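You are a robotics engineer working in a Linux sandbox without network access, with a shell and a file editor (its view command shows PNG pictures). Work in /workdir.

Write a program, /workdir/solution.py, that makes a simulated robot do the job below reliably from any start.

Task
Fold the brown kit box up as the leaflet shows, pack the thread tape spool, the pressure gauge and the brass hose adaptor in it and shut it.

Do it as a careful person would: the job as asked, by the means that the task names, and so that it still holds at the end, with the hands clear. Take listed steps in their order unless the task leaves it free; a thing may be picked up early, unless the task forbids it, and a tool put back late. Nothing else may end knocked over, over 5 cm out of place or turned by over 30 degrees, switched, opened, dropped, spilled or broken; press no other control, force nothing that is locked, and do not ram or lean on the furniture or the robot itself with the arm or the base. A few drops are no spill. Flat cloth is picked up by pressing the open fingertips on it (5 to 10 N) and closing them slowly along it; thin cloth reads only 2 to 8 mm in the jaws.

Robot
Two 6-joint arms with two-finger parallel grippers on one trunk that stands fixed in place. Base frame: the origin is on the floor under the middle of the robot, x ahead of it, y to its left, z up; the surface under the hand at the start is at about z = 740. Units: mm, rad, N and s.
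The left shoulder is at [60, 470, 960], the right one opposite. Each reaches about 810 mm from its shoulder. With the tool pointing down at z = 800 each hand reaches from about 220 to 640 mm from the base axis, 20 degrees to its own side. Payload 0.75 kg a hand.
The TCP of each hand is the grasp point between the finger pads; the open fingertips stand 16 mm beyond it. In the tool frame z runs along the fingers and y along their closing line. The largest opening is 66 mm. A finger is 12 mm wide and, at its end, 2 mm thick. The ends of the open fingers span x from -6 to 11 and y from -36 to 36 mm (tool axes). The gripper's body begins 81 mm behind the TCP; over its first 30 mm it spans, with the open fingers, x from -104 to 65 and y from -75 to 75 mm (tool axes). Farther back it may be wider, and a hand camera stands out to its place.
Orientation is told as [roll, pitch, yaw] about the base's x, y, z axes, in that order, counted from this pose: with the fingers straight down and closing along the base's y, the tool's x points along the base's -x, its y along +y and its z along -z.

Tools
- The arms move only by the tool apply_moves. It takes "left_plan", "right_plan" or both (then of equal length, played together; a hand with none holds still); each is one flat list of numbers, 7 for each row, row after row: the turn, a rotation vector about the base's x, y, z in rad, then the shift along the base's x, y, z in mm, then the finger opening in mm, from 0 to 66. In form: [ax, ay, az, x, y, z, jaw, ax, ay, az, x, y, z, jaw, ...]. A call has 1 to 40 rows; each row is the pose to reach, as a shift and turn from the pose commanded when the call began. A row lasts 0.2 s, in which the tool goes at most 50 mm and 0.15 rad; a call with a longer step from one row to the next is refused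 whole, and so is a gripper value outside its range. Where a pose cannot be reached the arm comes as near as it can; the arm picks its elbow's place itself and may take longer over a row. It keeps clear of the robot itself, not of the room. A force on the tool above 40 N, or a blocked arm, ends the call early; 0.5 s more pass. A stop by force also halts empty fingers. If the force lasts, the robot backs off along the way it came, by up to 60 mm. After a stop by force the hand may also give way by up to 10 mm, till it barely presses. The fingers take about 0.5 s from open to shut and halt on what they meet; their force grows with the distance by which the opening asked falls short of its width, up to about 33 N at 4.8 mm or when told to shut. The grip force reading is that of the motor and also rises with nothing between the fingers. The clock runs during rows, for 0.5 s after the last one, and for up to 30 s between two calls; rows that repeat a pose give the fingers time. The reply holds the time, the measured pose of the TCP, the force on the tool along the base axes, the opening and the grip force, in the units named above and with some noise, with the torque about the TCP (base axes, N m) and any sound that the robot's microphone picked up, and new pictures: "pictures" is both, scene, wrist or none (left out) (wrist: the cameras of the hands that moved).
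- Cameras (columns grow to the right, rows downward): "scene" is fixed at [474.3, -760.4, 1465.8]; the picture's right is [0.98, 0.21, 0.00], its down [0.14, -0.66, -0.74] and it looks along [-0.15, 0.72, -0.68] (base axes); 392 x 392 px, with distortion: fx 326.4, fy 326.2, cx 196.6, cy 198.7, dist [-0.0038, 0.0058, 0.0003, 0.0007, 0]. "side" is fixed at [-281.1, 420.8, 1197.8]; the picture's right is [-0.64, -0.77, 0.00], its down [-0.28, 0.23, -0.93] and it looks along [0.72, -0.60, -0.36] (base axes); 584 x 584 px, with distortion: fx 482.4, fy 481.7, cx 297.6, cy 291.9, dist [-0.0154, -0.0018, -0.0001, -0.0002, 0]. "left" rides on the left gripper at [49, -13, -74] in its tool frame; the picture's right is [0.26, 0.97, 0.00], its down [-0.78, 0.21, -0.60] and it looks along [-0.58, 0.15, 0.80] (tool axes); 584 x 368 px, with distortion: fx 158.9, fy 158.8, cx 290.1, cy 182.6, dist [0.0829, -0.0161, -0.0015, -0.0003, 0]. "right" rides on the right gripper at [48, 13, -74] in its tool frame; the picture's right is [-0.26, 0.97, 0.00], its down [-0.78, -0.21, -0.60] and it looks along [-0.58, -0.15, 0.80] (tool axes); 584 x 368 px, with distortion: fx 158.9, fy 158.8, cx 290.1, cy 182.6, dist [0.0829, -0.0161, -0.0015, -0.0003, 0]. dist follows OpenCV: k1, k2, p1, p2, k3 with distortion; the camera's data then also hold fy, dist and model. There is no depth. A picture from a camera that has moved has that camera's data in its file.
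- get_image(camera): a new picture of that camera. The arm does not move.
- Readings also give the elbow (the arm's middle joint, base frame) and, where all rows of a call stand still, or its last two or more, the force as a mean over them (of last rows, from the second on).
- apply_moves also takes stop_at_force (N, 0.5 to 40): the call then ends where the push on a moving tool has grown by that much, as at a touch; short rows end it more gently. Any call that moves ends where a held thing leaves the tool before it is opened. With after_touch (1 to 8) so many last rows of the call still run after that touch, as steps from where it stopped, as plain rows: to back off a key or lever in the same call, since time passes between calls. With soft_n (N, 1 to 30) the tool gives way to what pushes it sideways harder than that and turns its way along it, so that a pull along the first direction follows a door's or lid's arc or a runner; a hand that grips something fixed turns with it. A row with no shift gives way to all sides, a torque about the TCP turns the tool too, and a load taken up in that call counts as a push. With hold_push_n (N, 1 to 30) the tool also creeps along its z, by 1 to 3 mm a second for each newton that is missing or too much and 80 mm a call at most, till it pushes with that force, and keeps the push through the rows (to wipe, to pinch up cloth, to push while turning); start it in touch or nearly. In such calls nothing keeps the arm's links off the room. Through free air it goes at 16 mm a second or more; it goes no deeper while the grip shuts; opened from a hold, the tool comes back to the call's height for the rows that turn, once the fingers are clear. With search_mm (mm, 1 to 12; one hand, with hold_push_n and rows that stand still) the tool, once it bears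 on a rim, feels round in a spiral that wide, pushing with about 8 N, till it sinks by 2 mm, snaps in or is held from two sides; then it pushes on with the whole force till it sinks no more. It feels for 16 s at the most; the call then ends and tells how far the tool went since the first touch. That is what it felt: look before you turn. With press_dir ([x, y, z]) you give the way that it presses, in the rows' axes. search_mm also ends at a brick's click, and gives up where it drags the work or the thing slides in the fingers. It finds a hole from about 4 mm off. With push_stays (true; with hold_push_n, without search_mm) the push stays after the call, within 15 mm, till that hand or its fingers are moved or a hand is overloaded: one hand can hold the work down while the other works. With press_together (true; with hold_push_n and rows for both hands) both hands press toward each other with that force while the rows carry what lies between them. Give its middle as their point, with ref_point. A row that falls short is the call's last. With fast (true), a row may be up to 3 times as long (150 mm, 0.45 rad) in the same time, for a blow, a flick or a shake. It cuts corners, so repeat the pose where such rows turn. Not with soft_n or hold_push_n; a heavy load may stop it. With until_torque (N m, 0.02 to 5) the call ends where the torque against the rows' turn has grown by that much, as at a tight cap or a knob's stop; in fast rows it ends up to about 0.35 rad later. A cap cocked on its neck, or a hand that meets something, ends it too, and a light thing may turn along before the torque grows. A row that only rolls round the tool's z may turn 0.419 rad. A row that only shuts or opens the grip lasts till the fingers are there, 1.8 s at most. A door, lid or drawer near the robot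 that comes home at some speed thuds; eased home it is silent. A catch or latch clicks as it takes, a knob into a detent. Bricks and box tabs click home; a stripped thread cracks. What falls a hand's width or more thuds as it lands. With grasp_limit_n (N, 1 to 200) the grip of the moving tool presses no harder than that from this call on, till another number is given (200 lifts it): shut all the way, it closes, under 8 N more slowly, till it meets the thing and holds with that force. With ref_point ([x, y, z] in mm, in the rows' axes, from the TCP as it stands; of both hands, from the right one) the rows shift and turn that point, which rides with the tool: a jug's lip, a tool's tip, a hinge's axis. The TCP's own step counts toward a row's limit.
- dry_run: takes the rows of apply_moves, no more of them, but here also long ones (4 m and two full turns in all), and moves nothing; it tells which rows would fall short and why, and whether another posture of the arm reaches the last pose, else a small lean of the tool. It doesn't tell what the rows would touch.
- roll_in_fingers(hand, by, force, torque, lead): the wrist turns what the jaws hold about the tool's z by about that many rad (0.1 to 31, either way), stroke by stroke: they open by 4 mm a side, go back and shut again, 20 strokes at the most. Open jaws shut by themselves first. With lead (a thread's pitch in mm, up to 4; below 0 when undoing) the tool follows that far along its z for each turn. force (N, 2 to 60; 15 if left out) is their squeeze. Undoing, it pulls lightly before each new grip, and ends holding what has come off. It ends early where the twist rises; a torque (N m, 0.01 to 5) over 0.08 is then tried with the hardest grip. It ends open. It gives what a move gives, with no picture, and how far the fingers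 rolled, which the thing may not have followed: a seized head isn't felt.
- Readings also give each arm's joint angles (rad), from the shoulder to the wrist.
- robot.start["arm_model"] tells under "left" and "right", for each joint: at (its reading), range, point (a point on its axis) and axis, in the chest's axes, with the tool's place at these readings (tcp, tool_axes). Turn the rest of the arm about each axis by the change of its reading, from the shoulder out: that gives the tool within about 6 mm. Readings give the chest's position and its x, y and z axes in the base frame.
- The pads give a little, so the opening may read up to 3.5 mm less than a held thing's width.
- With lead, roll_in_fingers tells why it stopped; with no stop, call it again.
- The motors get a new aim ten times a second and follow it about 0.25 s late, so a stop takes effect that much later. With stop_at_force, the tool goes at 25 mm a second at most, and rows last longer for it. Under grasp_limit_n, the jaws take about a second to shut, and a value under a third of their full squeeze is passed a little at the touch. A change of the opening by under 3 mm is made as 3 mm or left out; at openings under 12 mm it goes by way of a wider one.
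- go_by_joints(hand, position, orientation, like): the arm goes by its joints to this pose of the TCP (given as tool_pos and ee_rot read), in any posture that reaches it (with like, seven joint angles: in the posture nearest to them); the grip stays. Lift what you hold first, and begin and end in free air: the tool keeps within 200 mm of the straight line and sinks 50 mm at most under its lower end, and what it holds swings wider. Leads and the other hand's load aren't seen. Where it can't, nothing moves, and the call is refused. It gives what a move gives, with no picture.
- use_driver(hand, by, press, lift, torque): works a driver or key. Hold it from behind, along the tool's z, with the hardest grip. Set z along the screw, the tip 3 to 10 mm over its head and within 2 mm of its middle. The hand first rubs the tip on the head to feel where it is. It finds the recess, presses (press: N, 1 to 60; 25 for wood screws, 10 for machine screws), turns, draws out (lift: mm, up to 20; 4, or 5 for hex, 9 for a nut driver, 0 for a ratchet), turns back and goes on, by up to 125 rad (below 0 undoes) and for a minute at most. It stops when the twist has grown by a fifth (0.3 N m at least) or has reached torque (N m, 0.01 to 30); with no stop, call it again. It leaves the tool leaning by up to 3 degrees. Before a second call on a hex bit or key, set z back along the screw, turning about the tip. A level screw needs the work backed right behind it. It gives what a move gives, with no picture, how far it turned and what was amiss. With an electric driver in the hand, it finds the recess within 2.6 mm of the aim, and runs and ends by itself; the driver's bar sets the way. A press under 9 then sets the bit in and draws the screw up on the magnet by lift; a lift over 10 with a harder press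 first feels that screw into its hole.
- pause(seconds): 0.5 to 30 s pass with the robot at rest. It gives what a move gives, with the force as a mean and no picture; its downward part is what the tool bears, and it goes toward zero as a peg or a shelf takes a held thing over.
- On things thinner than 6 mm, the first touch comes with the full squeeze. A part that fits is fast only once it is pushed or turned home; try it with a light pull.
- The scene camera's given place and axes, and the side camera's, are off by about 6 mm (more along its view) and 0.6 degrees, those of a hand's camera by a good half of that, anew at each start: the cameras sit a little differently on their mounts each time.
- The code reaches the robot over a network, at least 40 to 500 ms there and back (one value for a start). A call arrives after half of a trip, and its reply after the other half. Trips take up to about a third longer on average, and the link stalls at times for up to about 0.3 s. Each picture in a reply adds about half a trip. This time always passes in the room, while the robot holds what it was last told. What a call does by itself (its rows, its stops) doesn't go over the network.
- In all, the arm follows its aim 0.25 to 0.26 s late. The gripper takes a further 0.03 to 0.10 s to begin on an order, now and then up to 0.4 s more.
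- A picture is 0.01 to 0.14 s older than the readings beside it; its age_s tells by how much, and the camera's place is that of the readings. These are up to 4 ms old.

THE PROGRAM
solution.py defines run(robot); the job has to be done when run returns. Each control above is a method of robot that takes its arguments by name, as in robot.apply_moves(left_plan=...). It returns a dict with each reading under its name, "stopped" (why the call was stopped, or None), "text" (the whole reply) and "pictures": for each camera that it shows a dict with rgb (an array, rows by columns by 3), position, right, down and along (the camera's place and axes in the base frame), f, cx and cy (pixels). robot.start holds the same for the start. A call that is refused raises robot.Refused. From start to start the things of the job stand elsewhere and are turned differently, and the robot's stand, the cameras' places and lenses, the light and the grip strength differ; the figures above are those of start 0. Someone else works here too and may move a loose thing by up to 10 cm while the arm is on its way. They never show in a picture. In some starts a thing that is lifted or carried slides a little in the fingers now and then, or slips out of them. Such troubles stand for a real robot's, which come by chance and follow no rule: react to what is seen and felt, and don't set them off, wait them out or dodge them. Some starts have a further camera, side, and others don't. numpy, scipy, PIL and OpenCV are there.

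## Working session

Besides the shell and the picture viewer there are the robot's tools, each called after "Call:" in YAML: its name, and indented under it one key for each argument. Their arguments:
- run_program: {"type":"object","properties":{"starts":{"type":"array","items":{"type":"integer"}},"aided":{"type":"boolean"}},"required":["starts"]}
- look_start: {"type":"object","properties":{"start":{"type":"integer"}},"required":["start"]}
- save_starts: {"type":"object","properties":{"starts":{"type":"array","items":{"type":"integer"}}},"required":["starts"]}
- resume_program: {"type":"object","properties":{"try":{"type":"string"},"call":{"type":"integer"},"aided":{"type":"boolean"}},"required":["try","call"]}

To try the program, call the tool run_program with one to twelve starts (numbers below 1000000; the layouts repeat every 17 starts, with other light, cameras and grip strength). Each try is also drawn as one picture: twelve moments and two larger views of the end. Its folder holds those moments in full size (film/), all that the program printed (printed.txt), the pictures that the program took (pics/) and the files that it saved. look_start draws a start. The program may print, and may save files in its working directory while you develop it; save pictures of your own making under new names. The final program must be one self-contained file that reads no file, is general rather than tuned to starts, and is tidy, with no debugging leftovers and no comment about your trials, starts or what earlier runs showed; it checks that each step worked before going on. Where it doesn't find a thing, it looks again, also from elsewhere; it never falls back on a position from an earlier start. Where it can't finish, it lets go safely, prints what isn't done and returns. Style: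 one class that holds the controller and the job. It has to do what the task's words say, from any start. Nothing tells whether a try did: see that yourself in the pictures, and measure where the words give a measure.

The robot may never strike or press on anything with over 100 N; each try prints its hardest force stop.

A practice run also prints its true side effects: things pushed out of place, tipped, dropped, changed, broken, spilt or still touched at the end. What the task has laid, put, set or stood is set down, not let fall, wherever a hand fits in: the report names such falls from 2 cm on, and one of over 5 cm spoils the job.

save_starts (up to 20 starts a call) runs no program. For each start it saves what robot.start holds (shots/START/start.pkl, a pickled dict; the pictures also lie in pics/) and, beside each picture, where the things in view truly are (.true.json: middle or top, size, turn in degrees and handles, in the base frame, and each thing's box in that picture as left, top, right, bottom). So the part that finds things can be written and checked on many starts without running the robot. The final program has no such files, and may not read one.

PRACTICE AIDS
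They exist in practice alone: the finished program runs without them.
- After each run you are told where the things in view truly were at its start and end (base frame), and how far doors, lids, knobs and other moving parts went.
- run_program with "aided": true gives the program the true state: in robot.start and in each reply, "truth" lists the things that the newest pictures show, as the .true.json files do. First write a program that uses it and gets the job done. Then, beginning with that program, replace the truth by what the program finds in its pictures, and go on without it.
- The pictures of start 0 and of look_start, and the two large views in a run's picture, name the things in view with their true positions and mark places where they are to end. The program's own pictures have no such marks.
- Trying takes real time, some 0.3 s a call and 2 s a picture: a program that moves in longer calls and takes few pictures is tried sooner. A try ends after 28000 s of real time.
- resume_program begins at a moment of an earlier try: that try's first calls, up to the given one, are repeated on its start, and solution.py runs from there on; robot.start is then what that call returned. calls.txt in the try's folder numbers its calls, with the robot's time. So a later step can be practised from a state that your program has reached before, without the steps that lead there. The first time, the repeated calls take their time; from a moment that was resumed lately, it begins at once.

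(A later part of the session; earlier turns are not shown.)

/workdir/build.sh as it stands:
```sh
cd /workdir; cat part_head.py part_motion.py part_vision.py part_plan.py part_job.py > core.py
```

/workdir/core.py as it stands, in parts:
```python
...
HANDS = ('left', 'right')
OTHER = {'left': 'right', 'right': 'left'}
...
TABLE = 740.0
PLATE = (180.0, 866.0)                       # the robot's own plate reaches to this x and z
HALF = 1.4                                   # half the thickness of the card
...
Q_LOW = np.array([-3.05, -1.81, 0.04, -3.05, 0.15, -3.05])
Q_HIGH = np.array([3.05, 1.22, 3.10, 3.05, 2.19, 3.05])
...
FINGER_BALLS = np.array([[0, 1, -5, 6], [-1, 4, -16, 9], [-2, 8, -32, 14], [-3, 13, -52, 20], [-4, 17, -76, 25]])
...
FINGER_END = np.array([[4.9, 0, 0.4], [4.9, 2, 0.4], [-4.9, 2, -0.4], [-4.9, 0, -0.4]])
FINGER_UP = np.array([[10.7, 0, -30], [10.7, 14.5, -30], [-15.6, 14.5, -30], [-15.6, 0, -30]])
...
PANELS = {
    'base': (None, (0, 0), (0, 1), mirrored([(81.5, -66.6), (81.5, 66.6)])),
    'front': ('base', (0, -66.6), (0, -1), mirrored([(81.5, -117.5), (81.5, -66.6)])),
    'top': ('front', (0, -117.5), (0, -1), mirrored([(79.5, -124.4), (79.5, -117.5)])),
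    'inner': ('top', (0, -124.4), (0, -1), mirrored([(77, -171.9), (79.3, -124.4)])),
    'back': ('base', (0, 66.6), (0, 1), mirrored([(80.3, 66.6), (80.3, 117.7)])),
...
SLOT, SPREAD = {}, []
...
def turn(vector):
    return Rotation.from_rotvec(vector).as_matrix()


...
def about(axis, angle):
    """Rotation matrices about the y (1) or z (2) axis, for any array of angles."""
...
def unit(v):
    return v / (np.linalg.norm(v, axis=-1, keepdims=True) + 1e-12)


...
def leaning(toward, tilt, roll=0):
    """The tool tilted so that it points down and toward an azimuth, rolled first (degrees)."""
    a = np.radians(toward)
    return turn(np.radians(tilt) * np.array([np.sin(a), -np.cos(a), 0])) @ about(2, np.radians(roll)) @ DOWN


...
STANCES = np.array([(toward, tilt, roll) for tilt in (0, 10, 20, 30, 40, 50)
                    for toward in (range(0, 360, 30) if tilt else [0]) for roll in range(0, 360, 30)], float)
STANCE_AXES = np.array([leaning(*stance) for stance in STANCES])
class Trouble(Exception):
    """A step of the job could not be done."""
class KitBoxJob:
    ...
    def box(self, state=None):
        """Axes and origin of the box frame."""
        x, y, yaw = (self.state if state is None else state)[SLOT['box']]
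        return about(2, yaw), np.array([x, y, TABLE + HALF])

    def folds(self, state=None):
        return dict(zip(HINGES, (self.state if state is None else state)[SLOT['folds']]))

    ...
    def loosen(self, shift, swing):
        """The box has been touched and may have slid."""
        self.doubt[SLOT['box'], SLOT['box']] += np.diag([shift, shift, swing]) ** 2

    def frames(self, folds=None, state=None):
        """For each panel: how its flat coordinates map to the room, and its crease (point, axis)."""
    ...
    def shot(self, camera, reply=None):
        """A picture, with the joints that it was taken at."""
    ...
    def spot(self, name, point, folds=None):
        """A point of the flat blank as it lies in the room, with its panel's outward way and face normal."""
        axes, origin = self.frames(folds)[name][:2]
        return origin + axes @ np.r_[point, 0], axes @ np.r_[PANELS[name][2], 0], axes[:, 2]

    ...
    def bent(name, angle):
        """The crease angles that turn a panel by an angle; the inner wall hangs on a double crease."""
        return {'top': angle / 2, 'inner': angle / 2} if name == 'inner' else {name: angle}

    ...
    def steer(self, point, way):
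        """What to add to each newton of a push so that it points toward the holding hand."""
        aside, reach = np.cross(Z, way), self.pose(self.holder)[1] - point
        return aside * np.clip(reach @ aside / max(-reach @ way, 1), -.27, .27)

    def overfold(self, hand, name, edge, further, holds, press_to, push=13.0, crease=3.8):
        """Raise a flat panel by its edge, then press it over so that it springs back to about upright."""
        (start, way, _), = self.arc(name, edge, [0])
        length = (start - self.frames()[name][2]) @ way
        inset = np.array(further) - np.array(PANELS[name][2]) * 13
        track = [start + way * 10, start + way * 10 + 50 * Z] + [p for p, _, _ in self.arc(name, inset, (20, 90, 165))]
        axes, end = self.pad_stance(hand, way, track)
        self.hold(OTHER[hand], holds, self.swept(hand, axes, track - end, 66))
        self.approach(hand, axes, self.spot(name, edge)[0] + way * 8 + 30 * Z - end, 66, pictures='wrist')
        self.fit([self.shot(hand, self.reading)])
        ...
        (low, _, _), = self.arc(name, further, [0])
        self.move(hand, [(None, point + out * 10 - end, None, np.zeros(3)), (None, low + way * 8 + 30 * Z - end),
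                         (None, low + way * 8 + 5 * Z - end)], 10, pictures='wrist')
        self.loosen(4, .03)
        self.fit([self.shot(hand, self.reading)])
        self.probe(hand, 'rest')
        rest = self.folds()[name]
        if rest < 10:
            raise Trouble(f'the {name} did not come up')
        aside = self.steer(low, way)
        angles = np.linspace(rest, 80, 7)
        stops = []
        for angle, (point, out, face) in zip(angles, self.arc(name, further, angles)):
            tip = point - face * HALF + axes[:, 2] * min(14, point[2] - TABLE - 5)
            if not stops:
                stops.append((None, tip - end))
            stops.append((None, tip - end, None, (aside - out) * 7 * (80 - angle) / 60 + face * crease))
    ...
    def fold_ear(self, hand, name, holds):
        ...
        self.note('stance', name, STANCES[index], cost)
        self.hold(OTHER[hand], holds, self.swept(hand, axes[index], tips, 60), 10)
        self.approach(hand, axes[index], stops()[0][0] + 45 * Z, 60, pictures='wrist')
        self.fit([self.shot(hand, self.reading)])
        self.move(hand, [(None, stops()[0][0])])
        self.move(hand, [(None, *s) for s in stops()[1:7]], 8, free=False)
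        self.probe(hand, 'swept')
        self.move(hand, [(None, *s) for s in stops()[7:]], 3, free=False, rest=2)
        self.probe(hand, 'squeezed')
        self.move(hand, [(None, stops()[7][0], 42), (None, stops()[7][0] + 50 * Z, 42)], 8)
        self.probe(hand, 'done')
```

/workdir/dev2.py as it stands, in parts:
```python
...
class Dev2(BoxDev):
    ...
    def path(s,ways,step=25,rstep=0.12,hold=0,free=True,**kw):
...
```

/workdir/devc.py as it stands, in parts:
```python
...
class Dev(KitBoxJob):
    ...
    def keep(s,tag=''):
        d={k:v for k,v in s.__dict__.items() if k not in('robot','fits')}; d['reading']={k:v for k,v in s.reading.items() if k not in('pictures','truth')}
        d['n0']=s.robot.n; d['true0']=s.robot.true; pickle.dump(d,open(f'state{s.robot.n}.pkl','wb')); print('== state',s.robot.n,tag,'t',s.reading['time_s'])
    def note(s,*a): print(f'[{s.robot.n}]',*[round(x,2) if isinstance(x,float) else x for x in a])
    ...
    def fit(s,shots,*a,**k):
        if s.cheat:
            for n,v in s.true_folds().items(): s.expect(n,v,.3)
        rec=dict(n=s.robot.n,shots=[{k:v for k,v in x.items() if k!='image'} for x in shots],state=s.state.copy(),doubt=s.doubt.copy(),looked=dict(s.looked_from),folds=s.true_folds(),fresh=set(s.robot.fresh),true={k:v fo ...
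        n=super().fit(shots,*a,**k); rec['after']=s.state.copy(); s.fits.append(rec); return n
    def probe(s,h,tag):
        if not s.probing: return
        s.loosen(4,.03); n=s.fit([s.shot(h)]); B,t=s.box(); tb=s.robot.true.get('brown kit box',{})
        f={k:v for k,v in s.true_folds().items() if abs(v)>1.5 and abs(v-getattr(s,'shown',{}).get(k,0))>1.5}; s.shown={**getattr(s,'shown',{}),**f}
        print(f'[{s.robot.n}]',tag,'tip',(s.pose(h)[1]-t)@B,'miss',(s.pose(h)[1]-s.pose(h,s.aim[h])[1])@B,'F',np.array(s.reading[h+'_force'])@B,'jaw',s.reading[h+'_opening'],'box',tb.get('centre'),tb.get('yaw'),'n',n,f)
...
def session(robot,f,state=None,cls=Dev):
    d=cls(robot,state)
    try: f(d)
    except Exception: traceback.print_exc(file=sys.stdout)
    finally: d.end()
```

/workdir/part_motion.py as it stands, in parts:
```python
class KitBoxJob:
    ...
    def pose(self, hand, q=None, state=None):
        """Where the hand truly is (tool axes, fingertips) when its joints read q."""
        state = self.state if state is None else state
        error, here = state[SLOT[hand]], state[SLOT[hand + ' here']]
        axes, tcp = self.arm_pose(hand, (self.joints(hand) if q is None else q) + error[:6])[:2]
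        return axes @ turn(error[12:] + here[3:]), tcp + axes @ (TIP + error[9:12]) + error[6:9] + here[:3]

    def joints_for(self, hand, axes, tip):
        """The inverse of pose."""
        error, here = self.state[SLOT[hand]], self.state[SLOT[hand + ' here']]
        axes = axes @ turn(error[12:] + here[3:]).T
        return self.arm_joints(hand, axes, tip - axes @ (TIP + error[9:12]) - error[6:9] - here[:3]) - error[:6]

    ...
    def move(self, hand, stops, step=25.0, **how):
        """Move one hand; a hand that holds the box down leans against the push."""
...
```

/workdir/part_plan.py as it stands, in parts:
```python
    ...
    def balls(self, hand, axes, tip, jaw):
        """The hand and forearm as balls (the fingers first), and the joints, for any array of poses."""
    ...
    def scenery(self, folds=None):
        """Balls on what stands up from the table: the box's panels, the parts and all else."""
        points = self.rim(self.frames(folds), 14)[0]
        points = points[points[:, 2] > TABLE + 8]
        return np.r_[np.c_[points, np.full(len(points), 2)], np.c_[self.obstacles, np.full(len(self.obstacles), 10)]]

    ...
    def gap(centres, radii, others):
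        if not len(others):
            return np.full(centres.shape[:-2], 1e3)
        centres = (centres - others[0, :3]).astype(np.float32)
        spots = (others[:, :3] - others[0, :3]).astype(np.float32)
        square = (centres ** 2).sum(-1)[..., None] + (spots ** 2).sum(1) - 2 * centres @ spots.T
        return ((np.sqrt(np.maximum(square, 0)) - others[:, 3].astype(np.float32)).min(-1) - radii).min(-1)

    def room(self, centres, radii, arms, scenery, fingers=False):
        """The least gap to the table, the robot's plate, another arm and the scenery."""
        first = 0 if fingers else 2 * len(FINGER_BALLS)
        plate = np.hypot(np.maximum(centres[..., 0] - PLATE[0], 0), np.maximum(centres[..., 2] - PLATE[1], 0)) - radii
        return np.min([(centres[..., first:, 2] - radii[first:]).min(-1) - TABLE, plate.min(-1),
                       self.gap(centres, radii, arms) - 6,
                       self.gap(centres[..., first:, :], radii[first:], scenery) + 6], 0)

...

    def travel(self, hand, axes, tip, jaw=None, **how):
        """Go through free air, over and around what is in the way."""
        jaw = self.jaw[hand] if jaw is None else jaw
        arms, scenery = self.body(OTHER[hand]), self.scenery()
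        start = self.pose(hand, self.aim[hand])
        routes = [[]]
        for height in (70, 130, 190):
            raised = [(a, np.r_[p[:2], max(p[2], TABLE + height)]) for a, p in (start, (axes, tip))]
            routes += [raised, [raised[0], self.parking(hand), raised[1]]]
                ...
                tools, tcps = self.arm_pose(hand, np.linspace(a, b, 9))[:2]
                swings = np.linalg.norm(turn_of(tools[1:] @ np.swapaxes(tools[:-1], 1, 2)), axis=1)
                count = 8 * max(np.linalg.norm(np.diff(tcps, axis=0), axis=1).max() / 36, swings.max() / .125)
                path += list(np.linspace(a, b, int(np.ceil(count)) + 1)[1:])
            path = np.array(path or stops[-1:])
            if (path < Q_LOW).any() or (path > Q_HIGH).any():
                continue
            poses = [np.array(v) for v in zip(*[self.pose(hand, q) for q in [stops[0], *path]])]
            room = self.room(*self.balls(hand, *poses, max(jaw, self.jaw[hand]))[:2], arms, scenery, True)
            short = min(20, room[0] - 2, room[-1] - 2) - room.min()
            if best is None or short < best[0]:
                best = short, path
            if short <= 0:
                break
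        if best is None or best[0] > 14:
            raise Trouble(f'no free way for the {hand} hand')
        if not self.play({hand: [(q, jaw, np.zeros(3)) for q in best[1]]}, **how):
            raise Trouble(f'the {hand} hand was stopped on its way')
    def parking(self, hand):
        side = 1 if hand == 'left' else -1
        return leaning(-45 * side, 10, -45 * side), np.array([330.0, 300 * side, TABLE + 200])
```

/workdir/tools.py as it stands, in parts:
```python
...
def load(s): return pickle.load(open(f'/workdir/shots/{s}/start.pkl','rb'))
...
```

```bash
cd /workdir
python - <<'E'
s=open('part_plan.py').read()
a=s.index('    def room(self'); b=s.index('    def travel(self')
s=s[:a]+'''    def room(self, centres, radii, arms, scenery, touching=False):
        """The least gap to the table, the robot's plate, another arm and the scenery, which the fingers may be touching."""
        palm = 2 * len(FINGER_BALLS)
        first = palm if touching else 0
        plate = np.hypot(np.maximum(centres[..., 0] - PLATE[0], 0), np.maximum(centres[..., 2] - PLATE[1], 0)) - radii
        return np.min([(centres[..., palm:, 2] - radii[palm:]).min(-1) - TABLE, plate.min(-1),
                       self.gap(centres, radii, arms) - 6,
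                       self.gap(centres[..., first:, :], radii[first:], scenery) + 6 * touching], 0)

    def strain(self, hand, axes, tips, jaw, arms, scenery, touching):
        """What it costs to follow tips (n, k, 3) with the tool held as in axes (n, k or 1, 3, 3); inf if it can't."""
        axes = np.broadcast_to(axes, tips.shape + (3,))
        q = self.joints_for(hand, axes, tips)
        margin = np.minimum(q - Q_LOW, Q_HIGH - q).min(1) / [1, .35, 1, 1, .9, 1.3]
        able = (margin.min(1) > .13) & (abs(np.diff(q, axis=1, prepend=q[:, :1])).max((1, 2)) < 1.5)
        cost = np.full(len(tips), np.inf)
        for chunk in np.array_split(np.flatnonzero(able), able.sum() // 40 + 1):
            room = self.room(*self.balls(hand, axes[chunk], tips[chunk], jaw)[:2], arms, scenery, touching).min(1)
            cost[chunk] = np.where(room < 3, np.inf, (np.maximum(25 - room, 0) / 15) ** 2
                                   + (np.maximum(.5 - margin[chunk], 0) ** 2).sum(1) * 20)
        return cost + .15 * abs(q[:, 0] - self.aim[hand]).max(1)

'''+s[b:]
s=s.replace("""            room = self.room(*self.balls(hand, *poses, max(jaw, self.jaw[hand]))[:2], arms, scenery, True)
""","""            room = np.minimum(self.room(*self.balls(hand, *poses, max(jaw, self.jaw[hand]))[:2], arms, scenery),
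                              poses[1][:, 2] - TABLE - 10)
""")
open('part_plan.py','w').write(s)
E
cat > part_job.py <<'E'
    # ---- small steps ----------------------------------------------------------------------

    def spot(self, name, point, folds=None):
        """A point of the flat blank as it lies in the room, with its panel's outward way and face normal."""
        axes, origin = self.frames(folds)[name][:2]
        return origin + axes @ np.r_[point, 0], axes @ np.r_[PANELS[name][2], 0], axes[:, 2]

    def at(self, x, y, z):
        axes, origin = self.box()
        return origin + axes @ [x, y, z]

    @staticmethod
    def finger_skin(axes, jaw=0.0, sides=(1, -1)):
        """Points on the edges of the fingers' last 40 mm, from the middle of the fingertips."""
        ring = np.linspace(FINGER_END, np.roll(FINGER_END, -1, 0), 4)[:-1].reshape(-1, 3)
        edges = FINGER_END + (FINGER_UP - FINGER_END) * np.linspace(0, 4 / 3, 21)[:, None, None]
        one = np.r_[ring, edges.reshape(-1, 3)] + Y * jaw / 2
        return np.concatenate([one * [1, side, 1] for side in sides]) @ np.swapaxes(axes, -1, -2)

    def behind(self, name, point, folds, skin, side=1):
        """Where the end of a finger with this skin goes to touch a panel near a point, from under or (-1) over it."""
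        axes, origin = self.frames(folds)[name][:2]
        corners = np.array(PANELS[name][3], float)
        normals = unit((np.roll(corners, -1, 0) - corners)[:, ::-1] * [1, -1])
        local = skin @ axes
        over = ((local[:, :2] + point) @ normals.T < (corners * normals).sum(1) + 1).all(1)
        return origin + axes @ np.r_[point, -side * (HALF + (side * local[over, 2]).max(initial=0))]

    def look(self, *cameras, reaches=(14, 8, 4, 2.5, 2)):
        return self.fit([self.shot(c) for c in cameras], reaches)

    def choose(self, hand, axes, tips, jaw, dislike, arms=(), touching=True):
        """The best of several ways to hold the tool along a track: its cost and its index."""
        tips = np.broadcast_to(tips, (len(axes),) + np.shape(tips)[-2:])
        some = np.flatnonzero(np.isfinite(dislike))
        cost = np.full(len(axes), np.inf)
        held = axes[some] if axes.ndim == 4 else axes[some, None]
        cost[some] = dislike[some] + self.strain(hand, held, tips[some], jaw, arms, self.scenery(), touching)
        return cost.min(), int(cost.argmin())

    def swept(self, hand, axes, tips, jaw):
        tips = np.asarray(tips)
        centres, radii, _ = self.balls(hand, np.broadcast_to(axes, tips.shape + (3,)), tips, jaw)
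        return np.c_[centres.reshape(-1, 3), np.tile(radii, len(tips))]

    def approach(self, hand, axes, tip, jaw):
        """Travel to a pose, with the other hand out of the way if it is idle, and look from there."""
        self.let_go(hand)
        other = OTHER[hand]
        if other != self.holder and self.gap(*self.balls(hand, axes, tip, jaw)[:2], self.body(other)) < 25:
            self.park(other)
        self.travel(hand, axes, tip, jaw, pictures='wrist')
        self.fit([self.shot(hand, self.reading)])

    def park(self, hand):
        self.let_go(hand)
        self.travel(hand, *self.parking(hand))

    def let_go(self, hand):
        if hand == self.holder:
            self.holder = None
            axes, tip = self.pose(hand)
            self.move(hand, [(None, tip + 3 * Z, None, np.zeros(3))], free=False, rest=0)
            self.move(hand, [(None, tip + 65 * Z)])
            self.loosen(2, .01)

    def plan_hold(self, hand, places, worker):
        """How a hand can press the card down at one of the places (x, y, dislike), clear of the other hand's balls."""
        places = np.array(places, float)
        if self.holder == hand:
            here = (self.pose(hand)[1] - self.box()[1]) @ self.box()[0]
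            body = self.body(hand)
            near = np.linalg.norm(places[:, :2] - here[:2], axis=1) < 15
            if (places[near, 2] < places[:, 2].min() + 1).any() and self.gap(body[:, :3], body[:, 3], worker) > 18:
                return -1.0, None, None
        axes = self.box()[0] @ STANCE_AXES
        dislike = np.where(STANCES[:, 2] % 60 == 0, (STANCES[:, 1] / 60) ** 2, np.inf)
        best = np.inf, None, None
        for x, y, extra in places[places[:, 2].argsort()]:
            if extra < best[0]:
                cost, index = self.choose(hand, axes, [self.at(x, y, 2), self.at(x, y, 60)], 0, dislike + extra, worker, False)
                if cost < best[0]:
                    best = cost, axes[index], (x, y)
        return best

    def hold(self, hand, axes, place, force=22.0):
        skin = self.finger_skin(axes)
        low = skin[skin[:, 2].argmin()]
        self.let_go(OTHER[hand])
        self.approach(hand, axes, self.at(*place, 65) - low, 0)
        touch = self.at(*place, HALF) - low
        self.move(hand, [(None, touch + 10 * Z)])
        self.move(hand, [(None, touch), (None, touch, None, -force * Z)], 5, free=False)
        self.holder = hand
        self.loosen(3, .015)

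    def team_up(self, axes, tips, jaw, dislike, places):
        """Pick the hand and the way to hold it for a track, and have the other hand hold the box down."""
        tips = np.broadcast_to(tips, (len(axes),) + np.shape(tips)[-2:])
        best = (np.inf,)
        for hand in HANDS:
            cost, index = self.choose(hand, axes, tips, jaw, dislike)
            if cost - 1 < best[0] and np.isfinite(cost):
                extra, *hold = self.plan_hold(OTHER[hand], places, self.swept(hand, axes[index], tips[index], jaw))
                best = min(best, (cost + extra, hand, index, hold), key=lambda plan: plan[0])
        if not np.isfinite(best[0]):
            raise Trouble('a part of the box is out of reach')
        _, hand, index, hold = best
        self.note('team', best[0], hand, index, hold[1])
        if hold[0] is not None:
            self.hold(OTHER[hand], *hold)
        return hand, index

    # ---- folding --------------------------------------------------------------------------

    @staticmethod
    def bent(name, angle):
        """The crease angles that turn a panel by an angle; the inner wall hangs on a double crease."""
        return {'top': angle / 2, 'inner': angle / 2} if name == 'inner' else {name: angle}

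    def arc(self, name, point, angles):
        return [self.spot(name, point, self.bent(name, a)) for a in angles]

    @staticmethod
    def pad_stances(way, leans=(7, 14, 22)):
        """Ways to push against a direction with one pad of the open jaws: axes, the pad's lower end, dislike."""
        toward = np.degrees(np.arctan2(-way[1], -way[0]))
        options = [(lean, aside, roll) for lean in leans for aside in range(-36, 37, 9) for roll in (90, 270)]
        axes = np.array([turn(way * np.radians(aside)) @ leaning(toward, lean, toward + roll)
                         for lean, aside, roll in options])
        pads = 33 * np.sign(axes[:, :, 1] @ way)[:, None] * axes[:, :, 1]
        corners = FINGER_END[[0, 3]] @ np.swapaxes(axes, 1, 2) + pads[:, None]
        ends = corners[np.arange(len(axes)), corners[..., 2].argmin(1)]
        return axes, ends, np.array([(lean / 30) ** 2 + (aside / 30) ** 2 for lean, aside, _ in options])

    def steer(self, point, way):
        """What to add to each newton of a push so that it points toward the holding hand."""
        aside, reach = np.cross(Z, way), self.pose(self.holder)[1] - point
        return aside * np.clip(reach @ aside / max(-reach @ way, 1), -.27, .27)

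    def overfold(self, name, edge, further, holds, press_to, push=13.0, crease=3.8):
        """Raise a flat panel by its edge, then press it over so that it springs back to about upright."""
        (start, way, _), = self.arc(name, edge, [0])
        inset = np.array(further) - np.array(PANELS[name][2]) * 13
        track = [start + way * 10, start + way * 10 + 50 * Z] + [p for p, _, _ in self.arc(name, inset, (20, 90, 165))]
        axes, ends, dislike = self.pad_stances(way)
        hand, index = self.team_up(axes, np.array(track)[None] - ends[:, None], 66, dislike, holds)
        axes, end = axes[index], ends[index]
        self.approach(hand, axes, self.spot(name, edge)[0] + way * 8 + 30 * Z - end, 66)
        (start, way, _), = self.arc(name, edge, [0])
        aside = self.steer(start, way)
        outside = start + way * 6 - Z * HALF - end
        self.move(hand, [(None, outside + 7 * Z)])
        stops = [(None, outside, None, -4 * Z), (None, outside - way * 6, None, -3 * Z),
                 (None, None, None, push * (aside - way) - 3 * Z), ()]
        for angle, (point, out, face) in zip(range(5, 56, 5), self.arc(name, edge, range(5, 56, 5))):
            stops.append((None, point - face * HALF - end, None, push * (aside - out) + face * crease * min(1, angle / 10)))
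        self.move(hand, stops, 4, free=False)
        self.probe(hand, 'lifted')
        (low, _, _), = self.arc(name, further, [0])
        self.move(hand, [(None, point + out * 10 - end, None, np.zeros(3)), (None, low + way * 8 + 30 * Z - end),
                         (None, low + way * 8 + 5 * Z - end)], 10, pictures='wrist')
        self.loosen(4, .03)
        self.fit([self.shot(hand, self.reading)])
        self.probe(hand, 'rest', False)
        rest = self.folds()[name]
        if rest < 10:
            raise Trouble(f'the {name} did not come up')
        aside = self.steer(low, way)
        angles = np.linspace(rest, 80, 7)
        stops = []
        for angle, (point, out, face) in zip(angles, self.arc(name, further, angles)):
            tip = point - face * HALF + axes[:, 2] * min(14, point[2] - TABLE - 5)
            if not stops:
                stops.append((None, tip - end))
            stops.append((None, tip - end, None, (aside - out) * 7 * (80 - angle) / 60 + face * crease))
        for point, _, face in self.arc(name, inset, np.linspace(95, press_to, 6)):
            stops.append((None, point - face * HALF - end, None, face * crease * 1.5))
        self.move(hand, stops, 7, free=False, rest=2)
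        self.probe(hand, 'pressed')
        stops = [(None, p - face * 6 - end, None, np.zeros(3)) for p, _, face in self.arc(name, inset, (140, 110, 85, 70))]
        self.move(hand, stops + [(None, stops[-1][1] + 40 * Z)], 12)
        self.probe(hand, 'done')

    def fold_ear(self, name, holds):
        """Turn an ear in with the outer finger, pushing low, then sweep it on with the inner one and squeeze it flat."""
        side, sign, toward = PANELS[name][0], (1 if name[-1] == '+' else -1), PANELS[name][2][1]

        def on_ear(height, radius=38):
            return np.array([sign * (81.5 + height), toward * (63.3 + radius)])

        way = self.box()[0][:, 0] * sign
        axes, _, dislike = self.pad_stances(way, (7, 14))
        outward = np.sign(axes[:, :, 1] @ way)[:, None] * axes[:, :, 1]
        points = np.array([self.spot(name, on_ear(14), {name: a})[0] for a in (-30, -30, 90, 40, 170)]) + Z * [[50], [0], [0], [0], [0]]
        hand, index = self.team_up(axes, points + outward[:, None] * [[-33], [-33], [-33], [33], [5]], 66, dislike, holds)
        axes, outward = axes[index], outward[index]
        inner, outer = (self.finger_skin(axes, 0, [s * np.sign(axes[:, 1] @ way)]) for s in (-1, 1))
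        self.approach(hand, axes, points[0] - outward * 33, 66)
        start = self.folds()[name] - 18
        stops = [(None, self.behind(name, on_ear(height), {name: angle}, outer) - outward * 33)
                 for angle, height in ((start, 14), (0, 12), (20, 12), (40, 14), (60, 20), (80, 24), (100, 24))]
        self.move(hand, [(None, stops[0][1] + 40 * Z), stops[0]])
        self.move(hand, stops[1:], 7, free=False)
        self.probe(hand, 'turned')
        clear = self.spot(name, on_ear(24, 60), {name: 15})[0]
        self.move(hand, [stops[4], (None, clear - outward * 33), (None, clear + outward * 33)], 15, pictures='wrist')
        self.fit([self.shot(hand, self.reading)])
        self.probe(hand, 'between', False)
        stops = []
        for angle in (35, 55, 75, 95, 110, 125, 140, 155, 170):
            pad = self.behind(name, on_ear(24), {name: angle}, inner)
            wall = self.behind(side, (sign * (81.5 + 24), toward * (63.3 + 38 * np.cos(np.radians(angle)))), {}, outer)
            jaw = min(66, (wall - pad) @ outward + max(0, 125 - angle) * .6)
            stops.append((None, pad + outward * jaw / 2, jaw))
        self.move(hand, stops, 6, free=False, rest=3)
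        self.probe(hand, 'squeezed')
        self.move(hand, [(None, None, 24), (), (None, None, 40), stops[4], (None, stops[3][1], 66), (None, stops[2][1]),
                         (None, stops[2][1] + 45 * Z)], 10)
        self.probe(hand, 'done')
E
python - <<'E'
s=open('/workdir/devc.py').read()
s=s.replace("""    def probe(s,h,tag):
        if not s.probing: return
        s.loosen(4,.03); n=s.fit([s.shot(h)]);""","""    def probe(s,h,tag,look=True):
        n=0
        if look and not s.probing: return
        if look: s.loosen(4,.03); n=s.fit([s.shot(h)])
       """)
open('/workdir/devc.py','w').write(s)
E
sh build.sh
cat > solution.py <<'E'
import sys; sys.path.insert(0,'/workdir')
from devc import *
def job(d):
    d.let_go('right')
    d.look('scene','right')
    for n in ('front ear-','front ear+','back ear+','back ear-'):
        g=1 if n[-1]=='+' else -1; t=1 if n[0]=='b' else -1
        H=[(x,y,.002*abs(y-t*90)) for x in (-40,0,40) for y in (-150,-95,-40,40,95,150,200)]
        d.fold_ear(n,H); d.keep()
def run(robot): session(robot,job,'/workdir/runs/018_start2/state40.pkl')
E
python -c "import devc"
```

```text
(no output)
```

Call:
resume_program:
  try: "018_start2"
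  call: 40
  aided: true

```text
start 2: the program ran to its end; ended at 176 s after 26 calls; force stops 0; side effects: kit box inner is still touched; kit box right front ear is still touched; picture: runs/019_start2/film.png
truly, at the start (base frame, mm): brown kit box middle [425.0, 62.0, 741.0], turned 22.0 degrees; thread tape spool middle [266.0, -309.0, 749.0], turned 54.0 degrees; brown kit box inside top [425.0, 64.0, 743.0], turned 22.0 degrees; pressure gauge middle [513.0, -219.0, 750.0], turned -68.0 degrees; brass hose adaptor middle [422.0, -228.0, 751.0], turned -55.0 degrees; brown kit box left back ear middle [291.0, 106.0, 741.0], turned to 0.0 degrees (shut 90.0, open 0.0); brown kit box left side middle [326.0, 21.0, 741.0], turned to -0.0 degrees (shut 90.0, open 0.0); brown kit box left lid wing middle [267.0, 194.0, 741.0], turned to 0.0 degrees (shut 90.0, open 0.0); brown kit box back wall middle [390.0, 148.0, 741.0], turned to -0.0 degrees (shut 90.0, open 0.0); brown kit box left front ear middle [362.0, -64.0, 741.0], turned to -0.0 degrees (shut 90.0, open 0.0); brown kit box lid middle [357.0, 228.0, 741.0], turned to -0.0 degrees (shut 90.0, open 0.0); brown kit box front wall middle [460.0, -23.0, 741.0], turned to -0.0 degrees (shut 90.0, open 0.0); brown kit box inner wall middle [482.0, -76.0, 741.0], turned to -0.0 degrees (shut 90.0, open 0.0); brown kit box wall top middle [471.0, -50.0, 741.0], turned to -0.0 degrees (shut 90.0, open 0.0); brown kit box lid flap middle [326.0, 304.0, 741.0], turned to 0.0 degrees (shut 90.0, open 0.0); brown kit box right back ear middle [489.0, 188.0, 741.0], turned to 0.0 degrees (shut 90.0, open 0.0)
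truly, at the end (base frame, mm): brown kit box middle [405.0, 60.0, 744.0], turned 24.0 degrees; thread tape spool middle [266.0, -309.0, 749.0], turned 54.0 degrees; brown kit box inside top [405.0, 62.0, 746.0], turned 24.0 degrees; pressure gauge middle [513.0, -219.0, 750.0], turned -68.0 degrees; brass hose adaptor middle [422.0, -228.0, 751.0], turned -55.0 degrees; brown kit box right front ear middle [496.0, 4.0, 768.0], turned to 30.2 degrees (shut 90.0, open 0.0); brown kit box inner wall middle [466.0, -77.0, 741.0], turned to 2.9 degrees (shut 90.0, open 0.0); brown kit box wall top middle [454.0, -50.0, 742.0], turned to 2.2 degrees (shut 90.0, open 0.0); brown kit box front wall middle [442.0, -24.0, 744.0], turned to -6.9 degrees (shut 90.0, open 0.0); brown kit box left front ear middle [379.0, -36.0, 777.0], turned to 59.1 degrees (shut 90.0, open 0.0); brown kit box right side middle [474.0, 91.0, 769.0], turned to 104.2 degrees (shut 90.0, open 0.0); brown kit box left side middle [325.0, 26.0, 769.0], turned to 76.6 degrees (shut 90.0, open 0.0); brown kit box right back ear middle [440.0, 176.0, 767.0], turned to -6.2 degrees (shut 90.0, open 0.0); brown kit box back wall middle [368.0, 145.0, 742.0], turned to 1.4 degrees (shut 90.0, open 0.0); brown kit box left back ear middle [282.0, 106.0, 764.0], turned to -14.0 degrees (shut 90.0, open 0.0); brown kit box lid middle [333.0, 224.0, 742.0], turned to 0.4 degrees (shut 90.0, open 0.0)
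truly, parts that move: brown kit box left back ear turns from 90 (shut) to 0 (open) degrees: 0 at the start, -39.8 to 0.1 on the way, -14 at the end; brown kit box left side turns from 90 (shut) to 0 (open) degrees: -0 at the start, -0 to 150.6 on the way, 76.6 at the end; brown kit box left lid wing turns from 90 (shut) to 0 (open) degrees: 0 at the start, 0 to 0.3 on the way, 0.3 at the end; brown kit box back wall turns from 90 (shut) to 0 (open) degrees: -0 at the start, -0.4 to 2.9 on the way, 1.4 at the end; brown kit box left front ear turns from 90 (shut) to 0 (open) degrees: -0 at the start, -39.9 to 108.7 on the way, 59.1 at the end; brown kit box lid turns from 90 (shut) to 0 (open) degrees: -0 at the start, -0.1 to 4.3 on the way, 0.4 at the end; brown kit box front wall turns from 90 (shut) to 0 (open) degrees: -0 at the start, -6.9 to 0.9 on the way, -6.9 at the end; brown kit box inner wall turns from 90 (shut) to 0 (open) degrees: -0 at the start, -0 to 2.9 on the way, 2.9 at the end
```

```bash
cd /workdir; cat $(ls -d runs/* | tail -1)/out.txt
```

```text
[44] team 0.77 right 8 (np.float64(40.0), np.float64(150.0))
[52] turned tip [-15.4 -81.4  37.5] miss [ 1.9 -9.4 -1.2] F [-14.  -13.    2.2] jaw 66.0 box [412.0, 54.0, 754.0] 22.0 n 15 {'front': -2.0, 'back': 2.9, 'lid': 4.3, 'side-': 92.6, 'front ear-': 71.0}
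[53] between tip [ -97.  -125.2   20.9] miss [ 3.1 -4.3  1.5] F [ 8.   3.  -3.2] jaw 66.0 box [412.0, 54.0, 742.0] 22.0 n 0 {'side-': 74.9, 'front ear-': 30.3}
[55] squeezed tip [-64.9 -74.6  35.2] miss [ 24.8 -43.8  10.6] F [ -7.1 -19.6  18.2] jaw 16.0 box [414.0, 59.0, 741.0] 22.0 n 100 {'side-': 92.1, 'front ear-': 108.7}
[57] done tip [-87.7 -98.8  71.8] miss [ 1.  -2.1 -0.6] F [-0.4 -0.7 -4. ] jaw 65.6 box [412.0, 60.0, 742.0] 21.0 n 211 {'side-': 76.5, 'front ear-': 59.2}
== state 57  t 157.7
[57] team 3.38 left 3 (np.float64(-40.0), np.float64(-150.0))
[66] turned tip [ 25.5 -87.5  37.4] miss [10.2  0.6  1. ] F [  7.7 -13.3  -3.7] jaw 66.0 box [405.0, 60.0, 744.0] 24.0 n 84 {'front': -6.9, 'top': 2.2, 'inner': 2.9, 'side+': 104.2, 'front ear+': 30.2}
Traceback (most recent call last):
  File "/workdir/devc.py", line 55, in session
    try: f(d)
         ~^^^
  File "solution.py", line 9, in job
    d.fold_ear(n,H); d.keep()
    ~~~~~~~~~~^^^^^
  File "/workdir/core.py", line 825, in fold_ear
    self.move(hand, [stops[4], (None, clear - outward * 33), (None, clear + outward * 33)], 15, pictures='wrist')
    ~~~~~~~~~^^^^^^^^^^^^^^^^^^^^^^^^^^^^^^^^^^^^^^^^^^^^^^^^^^^^^^^^^^^^^^^^^^^^^^^^^^^^^^^^^^^^^^^^^^^^^^^^^^^^
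  File "/workdir/core.py", line 308, in move
    return self.play(rows, **how)
           ~~~~~~~~~^^^^^^^^^^^^^
  File "/workdir/core.py", line 254, in play
    raise Trouble(f'the {hand} arm cannot reach a pose')
core.Trouble: the left arm cannot reach a pose
```

```bash
cd /workdir
python - <<'E'
s=open('part_job.py').read()
s=s[:s.index('    def fold_ear')]
s+='''    def fold_ear(self, name, holds):
        """Pinch an ear from above and turn it about its crease, far enough that it stays across the box."""
        side, sign, toward = PANELS[name][0], (1 if name[-1] == '+' else -1), PANELS[name][2][1]
        grip = (sign * 118.5, toward * 101.3)
        options = [(lean, flip) for lean in (-16, -8, 0, 8, 16) for flip in (1, -1)]
        grasps = np.array([about(2, np.radians(lean)) @ np.c_[Y * flip * -sign, Z * flip, -sign * X] for lean, flip in options])

        def poses(angles, upright=85):
            folds = [{name: a, side: upright} for a in angles]
            return (np.array([self.frames(f)[name][0] for f in folds]) @ grasps[:, None],
                    np.array([self.spot(name, grip, f)[0] for f in folds]))

        axes, tips = poses([-10, -10, 30, 70, 110, 135, 158])
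        hand, index = self.team_up(axes, tips + np.eye(7)[0, :, None] * Z * 45, 20,
                                   np.array([(lean / 20) ** 2 for lean, _ in options]), holds, 12)
        self.approach(hand, poses([self.folds()[name]])[0][index, 0], self.spot(name, grip)[0] + 45 * Z, 40)
        angles = np.linspace(self.folds()[name], 158, 15)
        axes, tips = poses(angles)
        self.move(hand, [(axes[index, 0], self.spot(name, grip)[0])], 12)
        self.move(hand, [(None, tips[0], 12), (None, None, 0), (), ()] + list(zip(axes[index], tips)), 10, free=False, rest=2)
        self.probe(hand, 'turned')
        axes, tips = poses([140, 120, 100, 85])
        self.move(hand, list(zip(axes[index], tips)) + [(None, None, 30), (), (), (None, tips[-1] + 45 * Z)], 12)
        self.probe(hand, 'done')
'''
a=s.index('    def team_up'); b=s.index('    # ---- folding')
s=s[:a]+'''    def plan_team(self, axes, tips, jaw, dislike, places, limit=np.inf):
        best = (limit, None, None, None)
        for hand in HANDS:
            cost, index = self.choose(hand, axes, tips, jaw, dislike)
            if cost - 1 < best[0]:
                extra, *hold = self.plan_hold(OTHER[hand], places, self.swept(hand, axes[index], tips[index], jaw))
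                if cost + extra < best[0]:
                    best = cost + extra, hand, index, hold
        return best

    def team_up(self, axes, tips, jaw, dislike, places, force=22.0):
        """Pick the hand and the way to hold it for a track, and have the other hand hold the box down.

        Where the track is awkward to reach, the box is slid to a better place first.
        """
        tips = np.broadcast_to(tips, (len(axes),) + np.shape(tips)[-2:])
        for last in (False, False, True):
            cost, hand, index, hold = self.plan_team(axes, tips, jaw, dislike, places)
            self.note('team', cost, hand, index, hold and hold[1])
            if cost < 3 or last:
                break
            state, holder, best = self.state.copy(), self.holder, (cost - 1.5, None)
            self.holder = None
            for far in (35, 70, 105, 140):
                for shift in about(2, np.arange(8) * np.pi / 4) @ X * far:
                    self.state[SLOT['box']] = state[SLOT['box']] + shift
                    if self.box_fits():
                        there = self.plan_team(axes, tips + shift, jaw, dislike, places, best[0] - far / 70)
                        if there[1]:
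                            best = there[0] + far / 70, shift
            self.state, self.holder = state, holder
            if best[1] is None:
                break
            yaw, before = self.box()
            self.slide(best[1])
            swing = self.box()[0] @ yaw.T
            axes, tips = swing @ axes, (tips - before) @ swing.T + self.box()[1]
        if hand is None:
            raise Trouble('a part of the box is out of reach')
        if hold[0] is not None:
            self.hold(OTHER[hand], *hold, force)
        elif abs(self.load[self.holder][2] + force) > 1:
            self.move(self.holder, [(None, None, None, -force * Z)], free=False)
        return hand, index

    def box_fits(self):
        return self.box()[1][0] > 330

    def slide(self, shift):
        """Drag the box along the table with one fingertip."""
        self.note('slide', shift)
        goal = self.box()[1] + shift
        axes = self.box()[0] @ STANCE_AXES
        dislike = np.where(STANCES[:, 2] % 60 == 0, (STANCES[:, 1] / 60) ** 2, np.inf)
        track = [self.at(0, 20, 60), self.at(0, 20, 2), self.at(0, 20, 2) + shift]
        (cost, index), hand = min((self.choose(h, axes, track, 0, dislike), h) for h in HANDS)
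        if not np.isfinite(cost):
            raise Trouble('the box is out of reach')
        self.hold(hand, axes[index], (0, 20), 8)
        for _ in range(3):
            shift = goal - self.box()[1]
            if np.linalg.norm(shift) < 8:
                break
            tip, drag = self.pose(hand)[1] * [1, 1, 0] + self.pose(hand, self.aim[hand])[1] * Z, unit(shift) * 3 - 8 * Z
            self.move(hand, [(None, tip, None, drag), (None, tip + shift), (None, None, None, -8 * Z)], 12, free=False, pictures='wrist')
            self.state[SLOT['box']] += (self.pose(hand)[1] - tip) * [1, 1, 0]
            self.loosen(6, .05)
            self.fit([self.shot(hand, self.reading)], (30, 18, 10, 5, 2.5, 2))
            self.probe(hand, 'slid', False)

'''+s[b:]
open('part_job.py','w').write(s)
E
sh build.sh; python -c "import devc"
```

```text
(no output)
```

Call:
resume_program:
  try: "018_start2"
  call: 40
  aided: true

```text
start 2: the program ran to its end; ended at 186 s after 28 calls; force stops 0; side effects: kit box back is still touched; picture: runs/020_start2/film.png
truly, at the start (base frame, mm): brown kit box middle [425.0, 62.0, 741.0], turned 22.0 degrees; thread tape spool middle [266.0, -309.0, 749.0], turned 54.0 degrees; brown kit box inside top [425.0, 64.0, 743.0], turned 22.0 degrees; pressure gauge middle [513.0, -219.0, 750.0], turned -68.0 degrees; brass hose adaptor middle [422.0, -228.0, 751.0], turned -55.0 degrees; brown kit box left back ear middle [291.0, 106.0, 741.0], turned to 0.0 degrees (shut 90.0, open 0.0); brown kit box left side middle [326.0, 21.0, 741.0], turned to -0.0 degrees (shut 90.0, open 0.0); brown kit box left lid wing middle [267.0, 194.0, 741.0], turned to 0.0 degrees (shut 90.0, open 0.0); brown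 kit box back wall middle [390.0, 148.0, 741.0], turned to -0.0 degrees (shut 90.0, open 0.0); brown kit box left front ear middle [362.0, -64.0, 741.0], turned to -0.0 degrees (shut 90.0, open 0.0); brown kit box lid middle [357.0, 228.0, 741.0], turned to -0.0 degrees (shut 90.0, open 0.0); brown kit box front wall middle [460.0, -23.0, 741.0], turned to -0.0 degrees (shut 90.0, open 0.0); brown kit box inner wall middle [482.0, -76.0, 741.0], turned to -0.0 degrees (shut 90.0, open 0.0); brown kit box wall top middle [471.0, -50.0, 741.0], turned to -0.0 degrees (shut 90.0, open 0.0); brown kit box lid flap middle [326.0, 304.0, 741.0], turned to 0.0 degrees (shut 90.0, open 0.0); brown kit box right back ear middle [489.0, 188.0, 741.0], turned to 0.0 degrees (shut 90.0, open 0.0)
truly, at the end (base frame, mm): brown kit box middle [360.0, 2.0, 741.0], turned 19.0 degrees; thread tape spool middle [266.0, -309.0, 749.0], turned 54.0 degrees; brown kit box inside top [359.0, 3.0, 743.0], turned 19.0 degrees; pressure gauge middle [513.0, -219.0, 750.0], turned -68.0 degrees; brass hose adaptor middle [422.0, -228.0, 751.0], turned -55.0 degrees; brown kit box back wall middle [329.0, 89.0, 741.0], turned to 0.0 degrees (shut 90.0, open 0.0); brown kit box left back ear middle [239.0, 55.0, 765.0], turned to -19.0 degrees (shut 90.0, open 0.0); brown kit box right front ear middle [476.0, -55.0, 766.0], turned to -6.3 degrees (shut 90.0, open 0.0); brown kit box lid middle [300.0, 171.0, 742.0], turned to 0.0 degrees (shut 90.0, open 0.0); brown kit box left side middle [278.0, -27.0, 767.0], turned to 78.7 degrees (shut 90.0, open 0.0); brown kit box left lid wing middle [208.0, 141.0, 742.0], turned to 0.1 degrees (shut 90.0, open 0.0); brown kit box right back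 ear middle [415.0, 118.0, 765.0], turned to -6.3 degrees (shut 90.0, open 0.0); brown kit box right side middle [442.0, 31.0, 766.0], turned to 76.1 degrees (shut 90.0, open 0.0); brown kit box front wall middle [390.0, -85.0, 742.0], turned to 0.1 degrees (shut 90.0, open 0.0); brown kit box wall top middle [400.0, -113.0, 742.0], turned to 0.0 degrees (shut 90.0, open 0.0); brown kit box inner wall middle [410.0, -139.0, 742.0], turned to 0.0 degrees (shut 90.0, open 0.0)
truly, parts that move: brown kit box left back ear turns from 90 (shut) to 0 (open) degrees: 0 at the start, -19 to 0 on the way, -19 at the end; brown kit box left side turns from 90 (shut) to 0 (open) degrees: -0 at the start, -0 to 82.1 on the way, 78.7 at the end; brown kit box left lid wing turns from 90 (shut) to 0 (open) degrees: 0 at the start, 0 to 0.1 on the way, 0.1 at the end; brown kit box back wall turns from 90 (shut) to 0 (open) degrees: -0 at the start, -4.4 to -0 on the way, 0 at the end; brown kit box left front ear turns from 90 (shut) to 0 (open) degrees: -0 at the start, -15 to 158.5 on the way, 83.5 at the end; brown kit box lid turns from 90 (shut) to 0 (open) degrees: -0 at the start, -0 to 3.2 on the way, 0 at the end; brown kit box front wall turns from 90 (shut) to 0 (open) degrees: -0 at the start, -0 to 1.2 on the way, 0.1 at the end; brown kit box inner wall turns from 90 (shut) to 0 (open) degrees: -0 at the start, -0 to -0 on the way, 0 at the end
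```

```bash
cd /workdir; cat $(ls -d runs/* | tail -1)/out.txt
```

```text
[44] team 1.21 right 4 (np.float64(40.0), np.float64(150.0))
[53] turned tip [-71.2 -26.3  37.7] miss [-1.2  5.4 -0.3] F [12.7 12.1 -5.4] jaw 2.0 box [411.0, 54.0, 743.0] 22.0 n 49 {'back': -4.4, 'lid': 3.2, 'side-': 82.1, 'front ear-': 158.5, 'back ear-': -18.7}
[55] done tip [-45.7 -62.8  85.1] miss [0.8 1.2 0.3] F [-1.   0.1 -4.2] jaw 30.0 box [411.0, 54.0, 742.0] 22.0 n 96 {'side-': 79.3, 'front ear-': 84.0}
== state 55  t 158.4
[55] team inf None None None
[55] slide [-74.2 -74.2   0. ]
[62] slid tip [-5.5 17.8  1. ] miss [ 6.5  1.6 -1.3] F [ 0.8  5.5 11. ] jaw 0.0 box [360.0, 1.0, 741.0] 20.0 n 0 {}
[62] team 2.47 right 6 (np.float64(0.0), np.float64(95.0))
Traceback (most recent call last):
  File "/workdir/devc.py", line 55, in session
    try: f(d)
         ~^^^
  File "solution.py", line 9, in job
    d.fold_ear(n,H); d.keep()
    ~~~~~~~~~~^^^^^
  File "/workdir/core.py", line 874, in fold_ear
    self.move(hand, [(axes[index, 0], self.spot(name, grip)[0])], 12)
    ~~~~~~~~~^^^^^^^^^^^^^^^^^^^^^^^^^^^^^^^^^^^^^^^^^^^^^^^^^^^^^^^^
  File "/workdir/core.py", line 308, in move
    return self.play(rows, **how)
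           ~~~~~~~~~^^^^^^^^^^^^^
  File "/workdir/core.py", line 254, in play
    raise Trouble(f'the {hand} arm cannot reach a pose')
core.Trouble: the right arm cannot reach a pose
```

```bash
cd /workdir; python - <<'E'
s=open('part_plan.py').read()
s=s.replace("margin = np.minimum(q - Q_LOW, Q_HIGH - q).min(1) / [1, .35, 1, 1, .9, 1.3]","margin = np.minimum(q - Q_LOW - [0, 0, .48, 0, 0, 0], Q_HIGH - q).min(1) / [1, .35, .8, 1, .9, 1.3]")
open('part_plan.py','w').write(s)
s=open('part_job.py').read()
s=s.replace("self.box()[1][0] > 330","self.box()[1][0] > 300").replace("upright=85","upright=87")
s=s.replace("self.fit([self.shot(hand, self.reading)], (30, 18, 10, 5, 2.5, 2))","self.fit([self.shot(hand, self.reading), self.shot('scene')], (30, 18, 10, 5, 2.5, 2))")
open('part_job.py','w').write(s)
E
sh build.sh
cat > solution.py <<'E'
import sys; sys.path.insert(0,'/workdir')
from devc import *
def job(d):
    for n in ('front ear+','back ear+','back ear-'):
        g=1 if n[-1]=='+' else -1; t=1 if n[0]=='b' else -1
        H=[(x,y,0.3*(abs(y)>60)) for x in (-40,0,40) for y in (-150,-95,-30,30,95,150,200)]
        d.fold_ear(n,H); d.keep()
def run(robot): session(robot,job,'/workdir/runs/020_start2/state55.pkl')
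E
```

```text
(no output)
```

Call:
resume_program:
  try: "020_start2"
  call: 55
  aided: true

```text
start 2: the program ran to its end; ended at 284 s after 55 calls; force stops 0; side effects: kit box lid is still touched; picture: runs/021_start2/film.png
truly, at the start (base frame, mm): brown kit box middle [425.0, 62.0, 741.0], turned 22.0 degrees; thread tape spool middle [266.0, -309.0, 749.0], turned 54.0 degrees; brown kit box inside top [425.0, 64.0, 743.0], turned 22.0 degrees; pressure gauge middle [513.0, -219.0, 750.0], turned -68.0 degrees; brass hose adaptor middle [422.0, -228.0, 751.0], turned -55.0 degrees; brown kit box left back ear middle [291.0, 106.0, 741.0], turned to 0.0 degrees (shut 90.0, open 0.0); brown kit box left side middle [326.0, 21.0, 741.0], turned to -0.0 degrees (shut 90.0, open 0.0); brown kit box left lid wing middle [267.0, 194.0, 741.0], turned to 0.0 degrees (shut 90.0, open 0.0); brown kit box back wall middle [390.0, 148.0, 741.0], turned to -0.0 degrees (shut 90.0, open 0.0); brown kit box left front ear middle [362.0, -64.0, 741.0], turned to -0.0 degrees (shut 90.0, open 0.0); brown kit box lid middle [357.0, 228.0, 741.0], turned to -0.0 degrees (shut 90.0, open 0.0); brown kit box front wall middle [460.0, -23.0, 741.0], turned to -0.0 degrees (shut 90.0, open 0.0); brown kit box inner wall middle [482.0, -76.0, 741.0], turned to -0.0 degrees (shut 90.0, open 0.0); brown kit box wall top middle [471.0, -50.0, 741.0], turned to -0.0 degrees (shut 90.0, open 0.0); brown kit box lid flap middle [326.0, 304.0, 741.0], turned to 0.0 degrees (shut 90.0, open 0.0); brown kit box right back ear middle [489.0, 188.0, 741.0], turned to 0.0 degrees (shut 90.0, open 0.0)
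truly, at the end (base frame, mm): brown kit box middle [381.0, -44.0, 742.0], turned 21.0 degrees; thread tape spool middle [266.0, -309.0, 749.0], turned 54.0 degrees; brown kit box inside top [381.0, -42.0, 743.0], turned 21.0 degrees; pressure gauge middle [513.0, -219.0, 750.0], turned -68.0 degrees; brass hose adaptor middle [381.0, -292.0, 751.0], turned -47.0 degrees; brown kit box lid middle [317.0, 124.0, 741.0], turned to 0.6 degrees (shut 90.0, open 0.0); brown kit box right lid wing middle [406.0, 161.0, 742.0], turned to 0.2 degrees (shut 90.0, open 0.0); brown kit box left back ear middle [303.0, -3.0, 772.0], turned to 84.0 degrees (shut 90.0, open 0.0); brown kit box lid flap middle [288.0, 201.0, 741.0], turned to 0.2 degrees (shut 90.0, open 0.0); brown kit box left side middle [301.0, -74.0, 767.0], turned to 79.7 degrees (shut 90.0, open 0.0); brown kit box back wall middle [348.0, 43.0, 742.0], turned to -0.8 degrees (shut 90.0, open 0.0); brown kit box right back ear middle [413.0, 40.0, 773.0], turned to 82.6 degrees (shut 90.0, open 0.0); brown kit box left lid wing middle [227.0, 92.0, 742.0], turned to 0.0 degrees (shut 90.0, open 0.0); brown kit box left front ear middle [351.0, -127.0, 772.0], turned to 83.0 degrees (shut 90.0, open 0.0); brown kit box right side middle [463.0, -13.0, 767.0], turned to 76.8 degrees (shut 90.0, open 0.0); brown kit box right front ear middle [460.0, -85.0, 773.0], turned to 82.5 degrees (shut 90.0, open 0.0)
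truly, parts that move: brown kit box left back ear turns from 90 (shut) to 0 (open) degrees: 0 at the start, -19.1 to 157.3 on the way, 84 at the end; brown kit box left side turns from 90 (shut) to 0 (open) degrees: -0 at the start, -0 to 88 on the way, 79.7 at the end; brown kit box left lid wing turns from 90 (shut) to 0 (open) degrees: 0 at the start, 0 to 0 on the way, 0 at the end; brown kit box back wall turns from 90 (shut) to 0 (open) degrees: -0 at the start, -4.4 to 0.5 on the way, -0.8 at the end; brown kit box left front ear turns from 90 (shut) to 0 (open) degrees: -0 at the start, -15 to 158.5 on the way, 83 at the end; brown kit box lid turns from 90 (shut) to 0 (open) degrees: -0 at the start, -0.1 to 3.9 on the way, 0.6 at the end; brown kit box front wall turns from 90 (shut) to 0 (open) degrees: -0 at the start, -3.9 to 1.2 on the way, 0.6 at the end; brown kit box inner wall turns from 90 (shut) to 0 (open) degrees: -0 at the start, -0 to 2.2 on the way, 0.5 at the end
```

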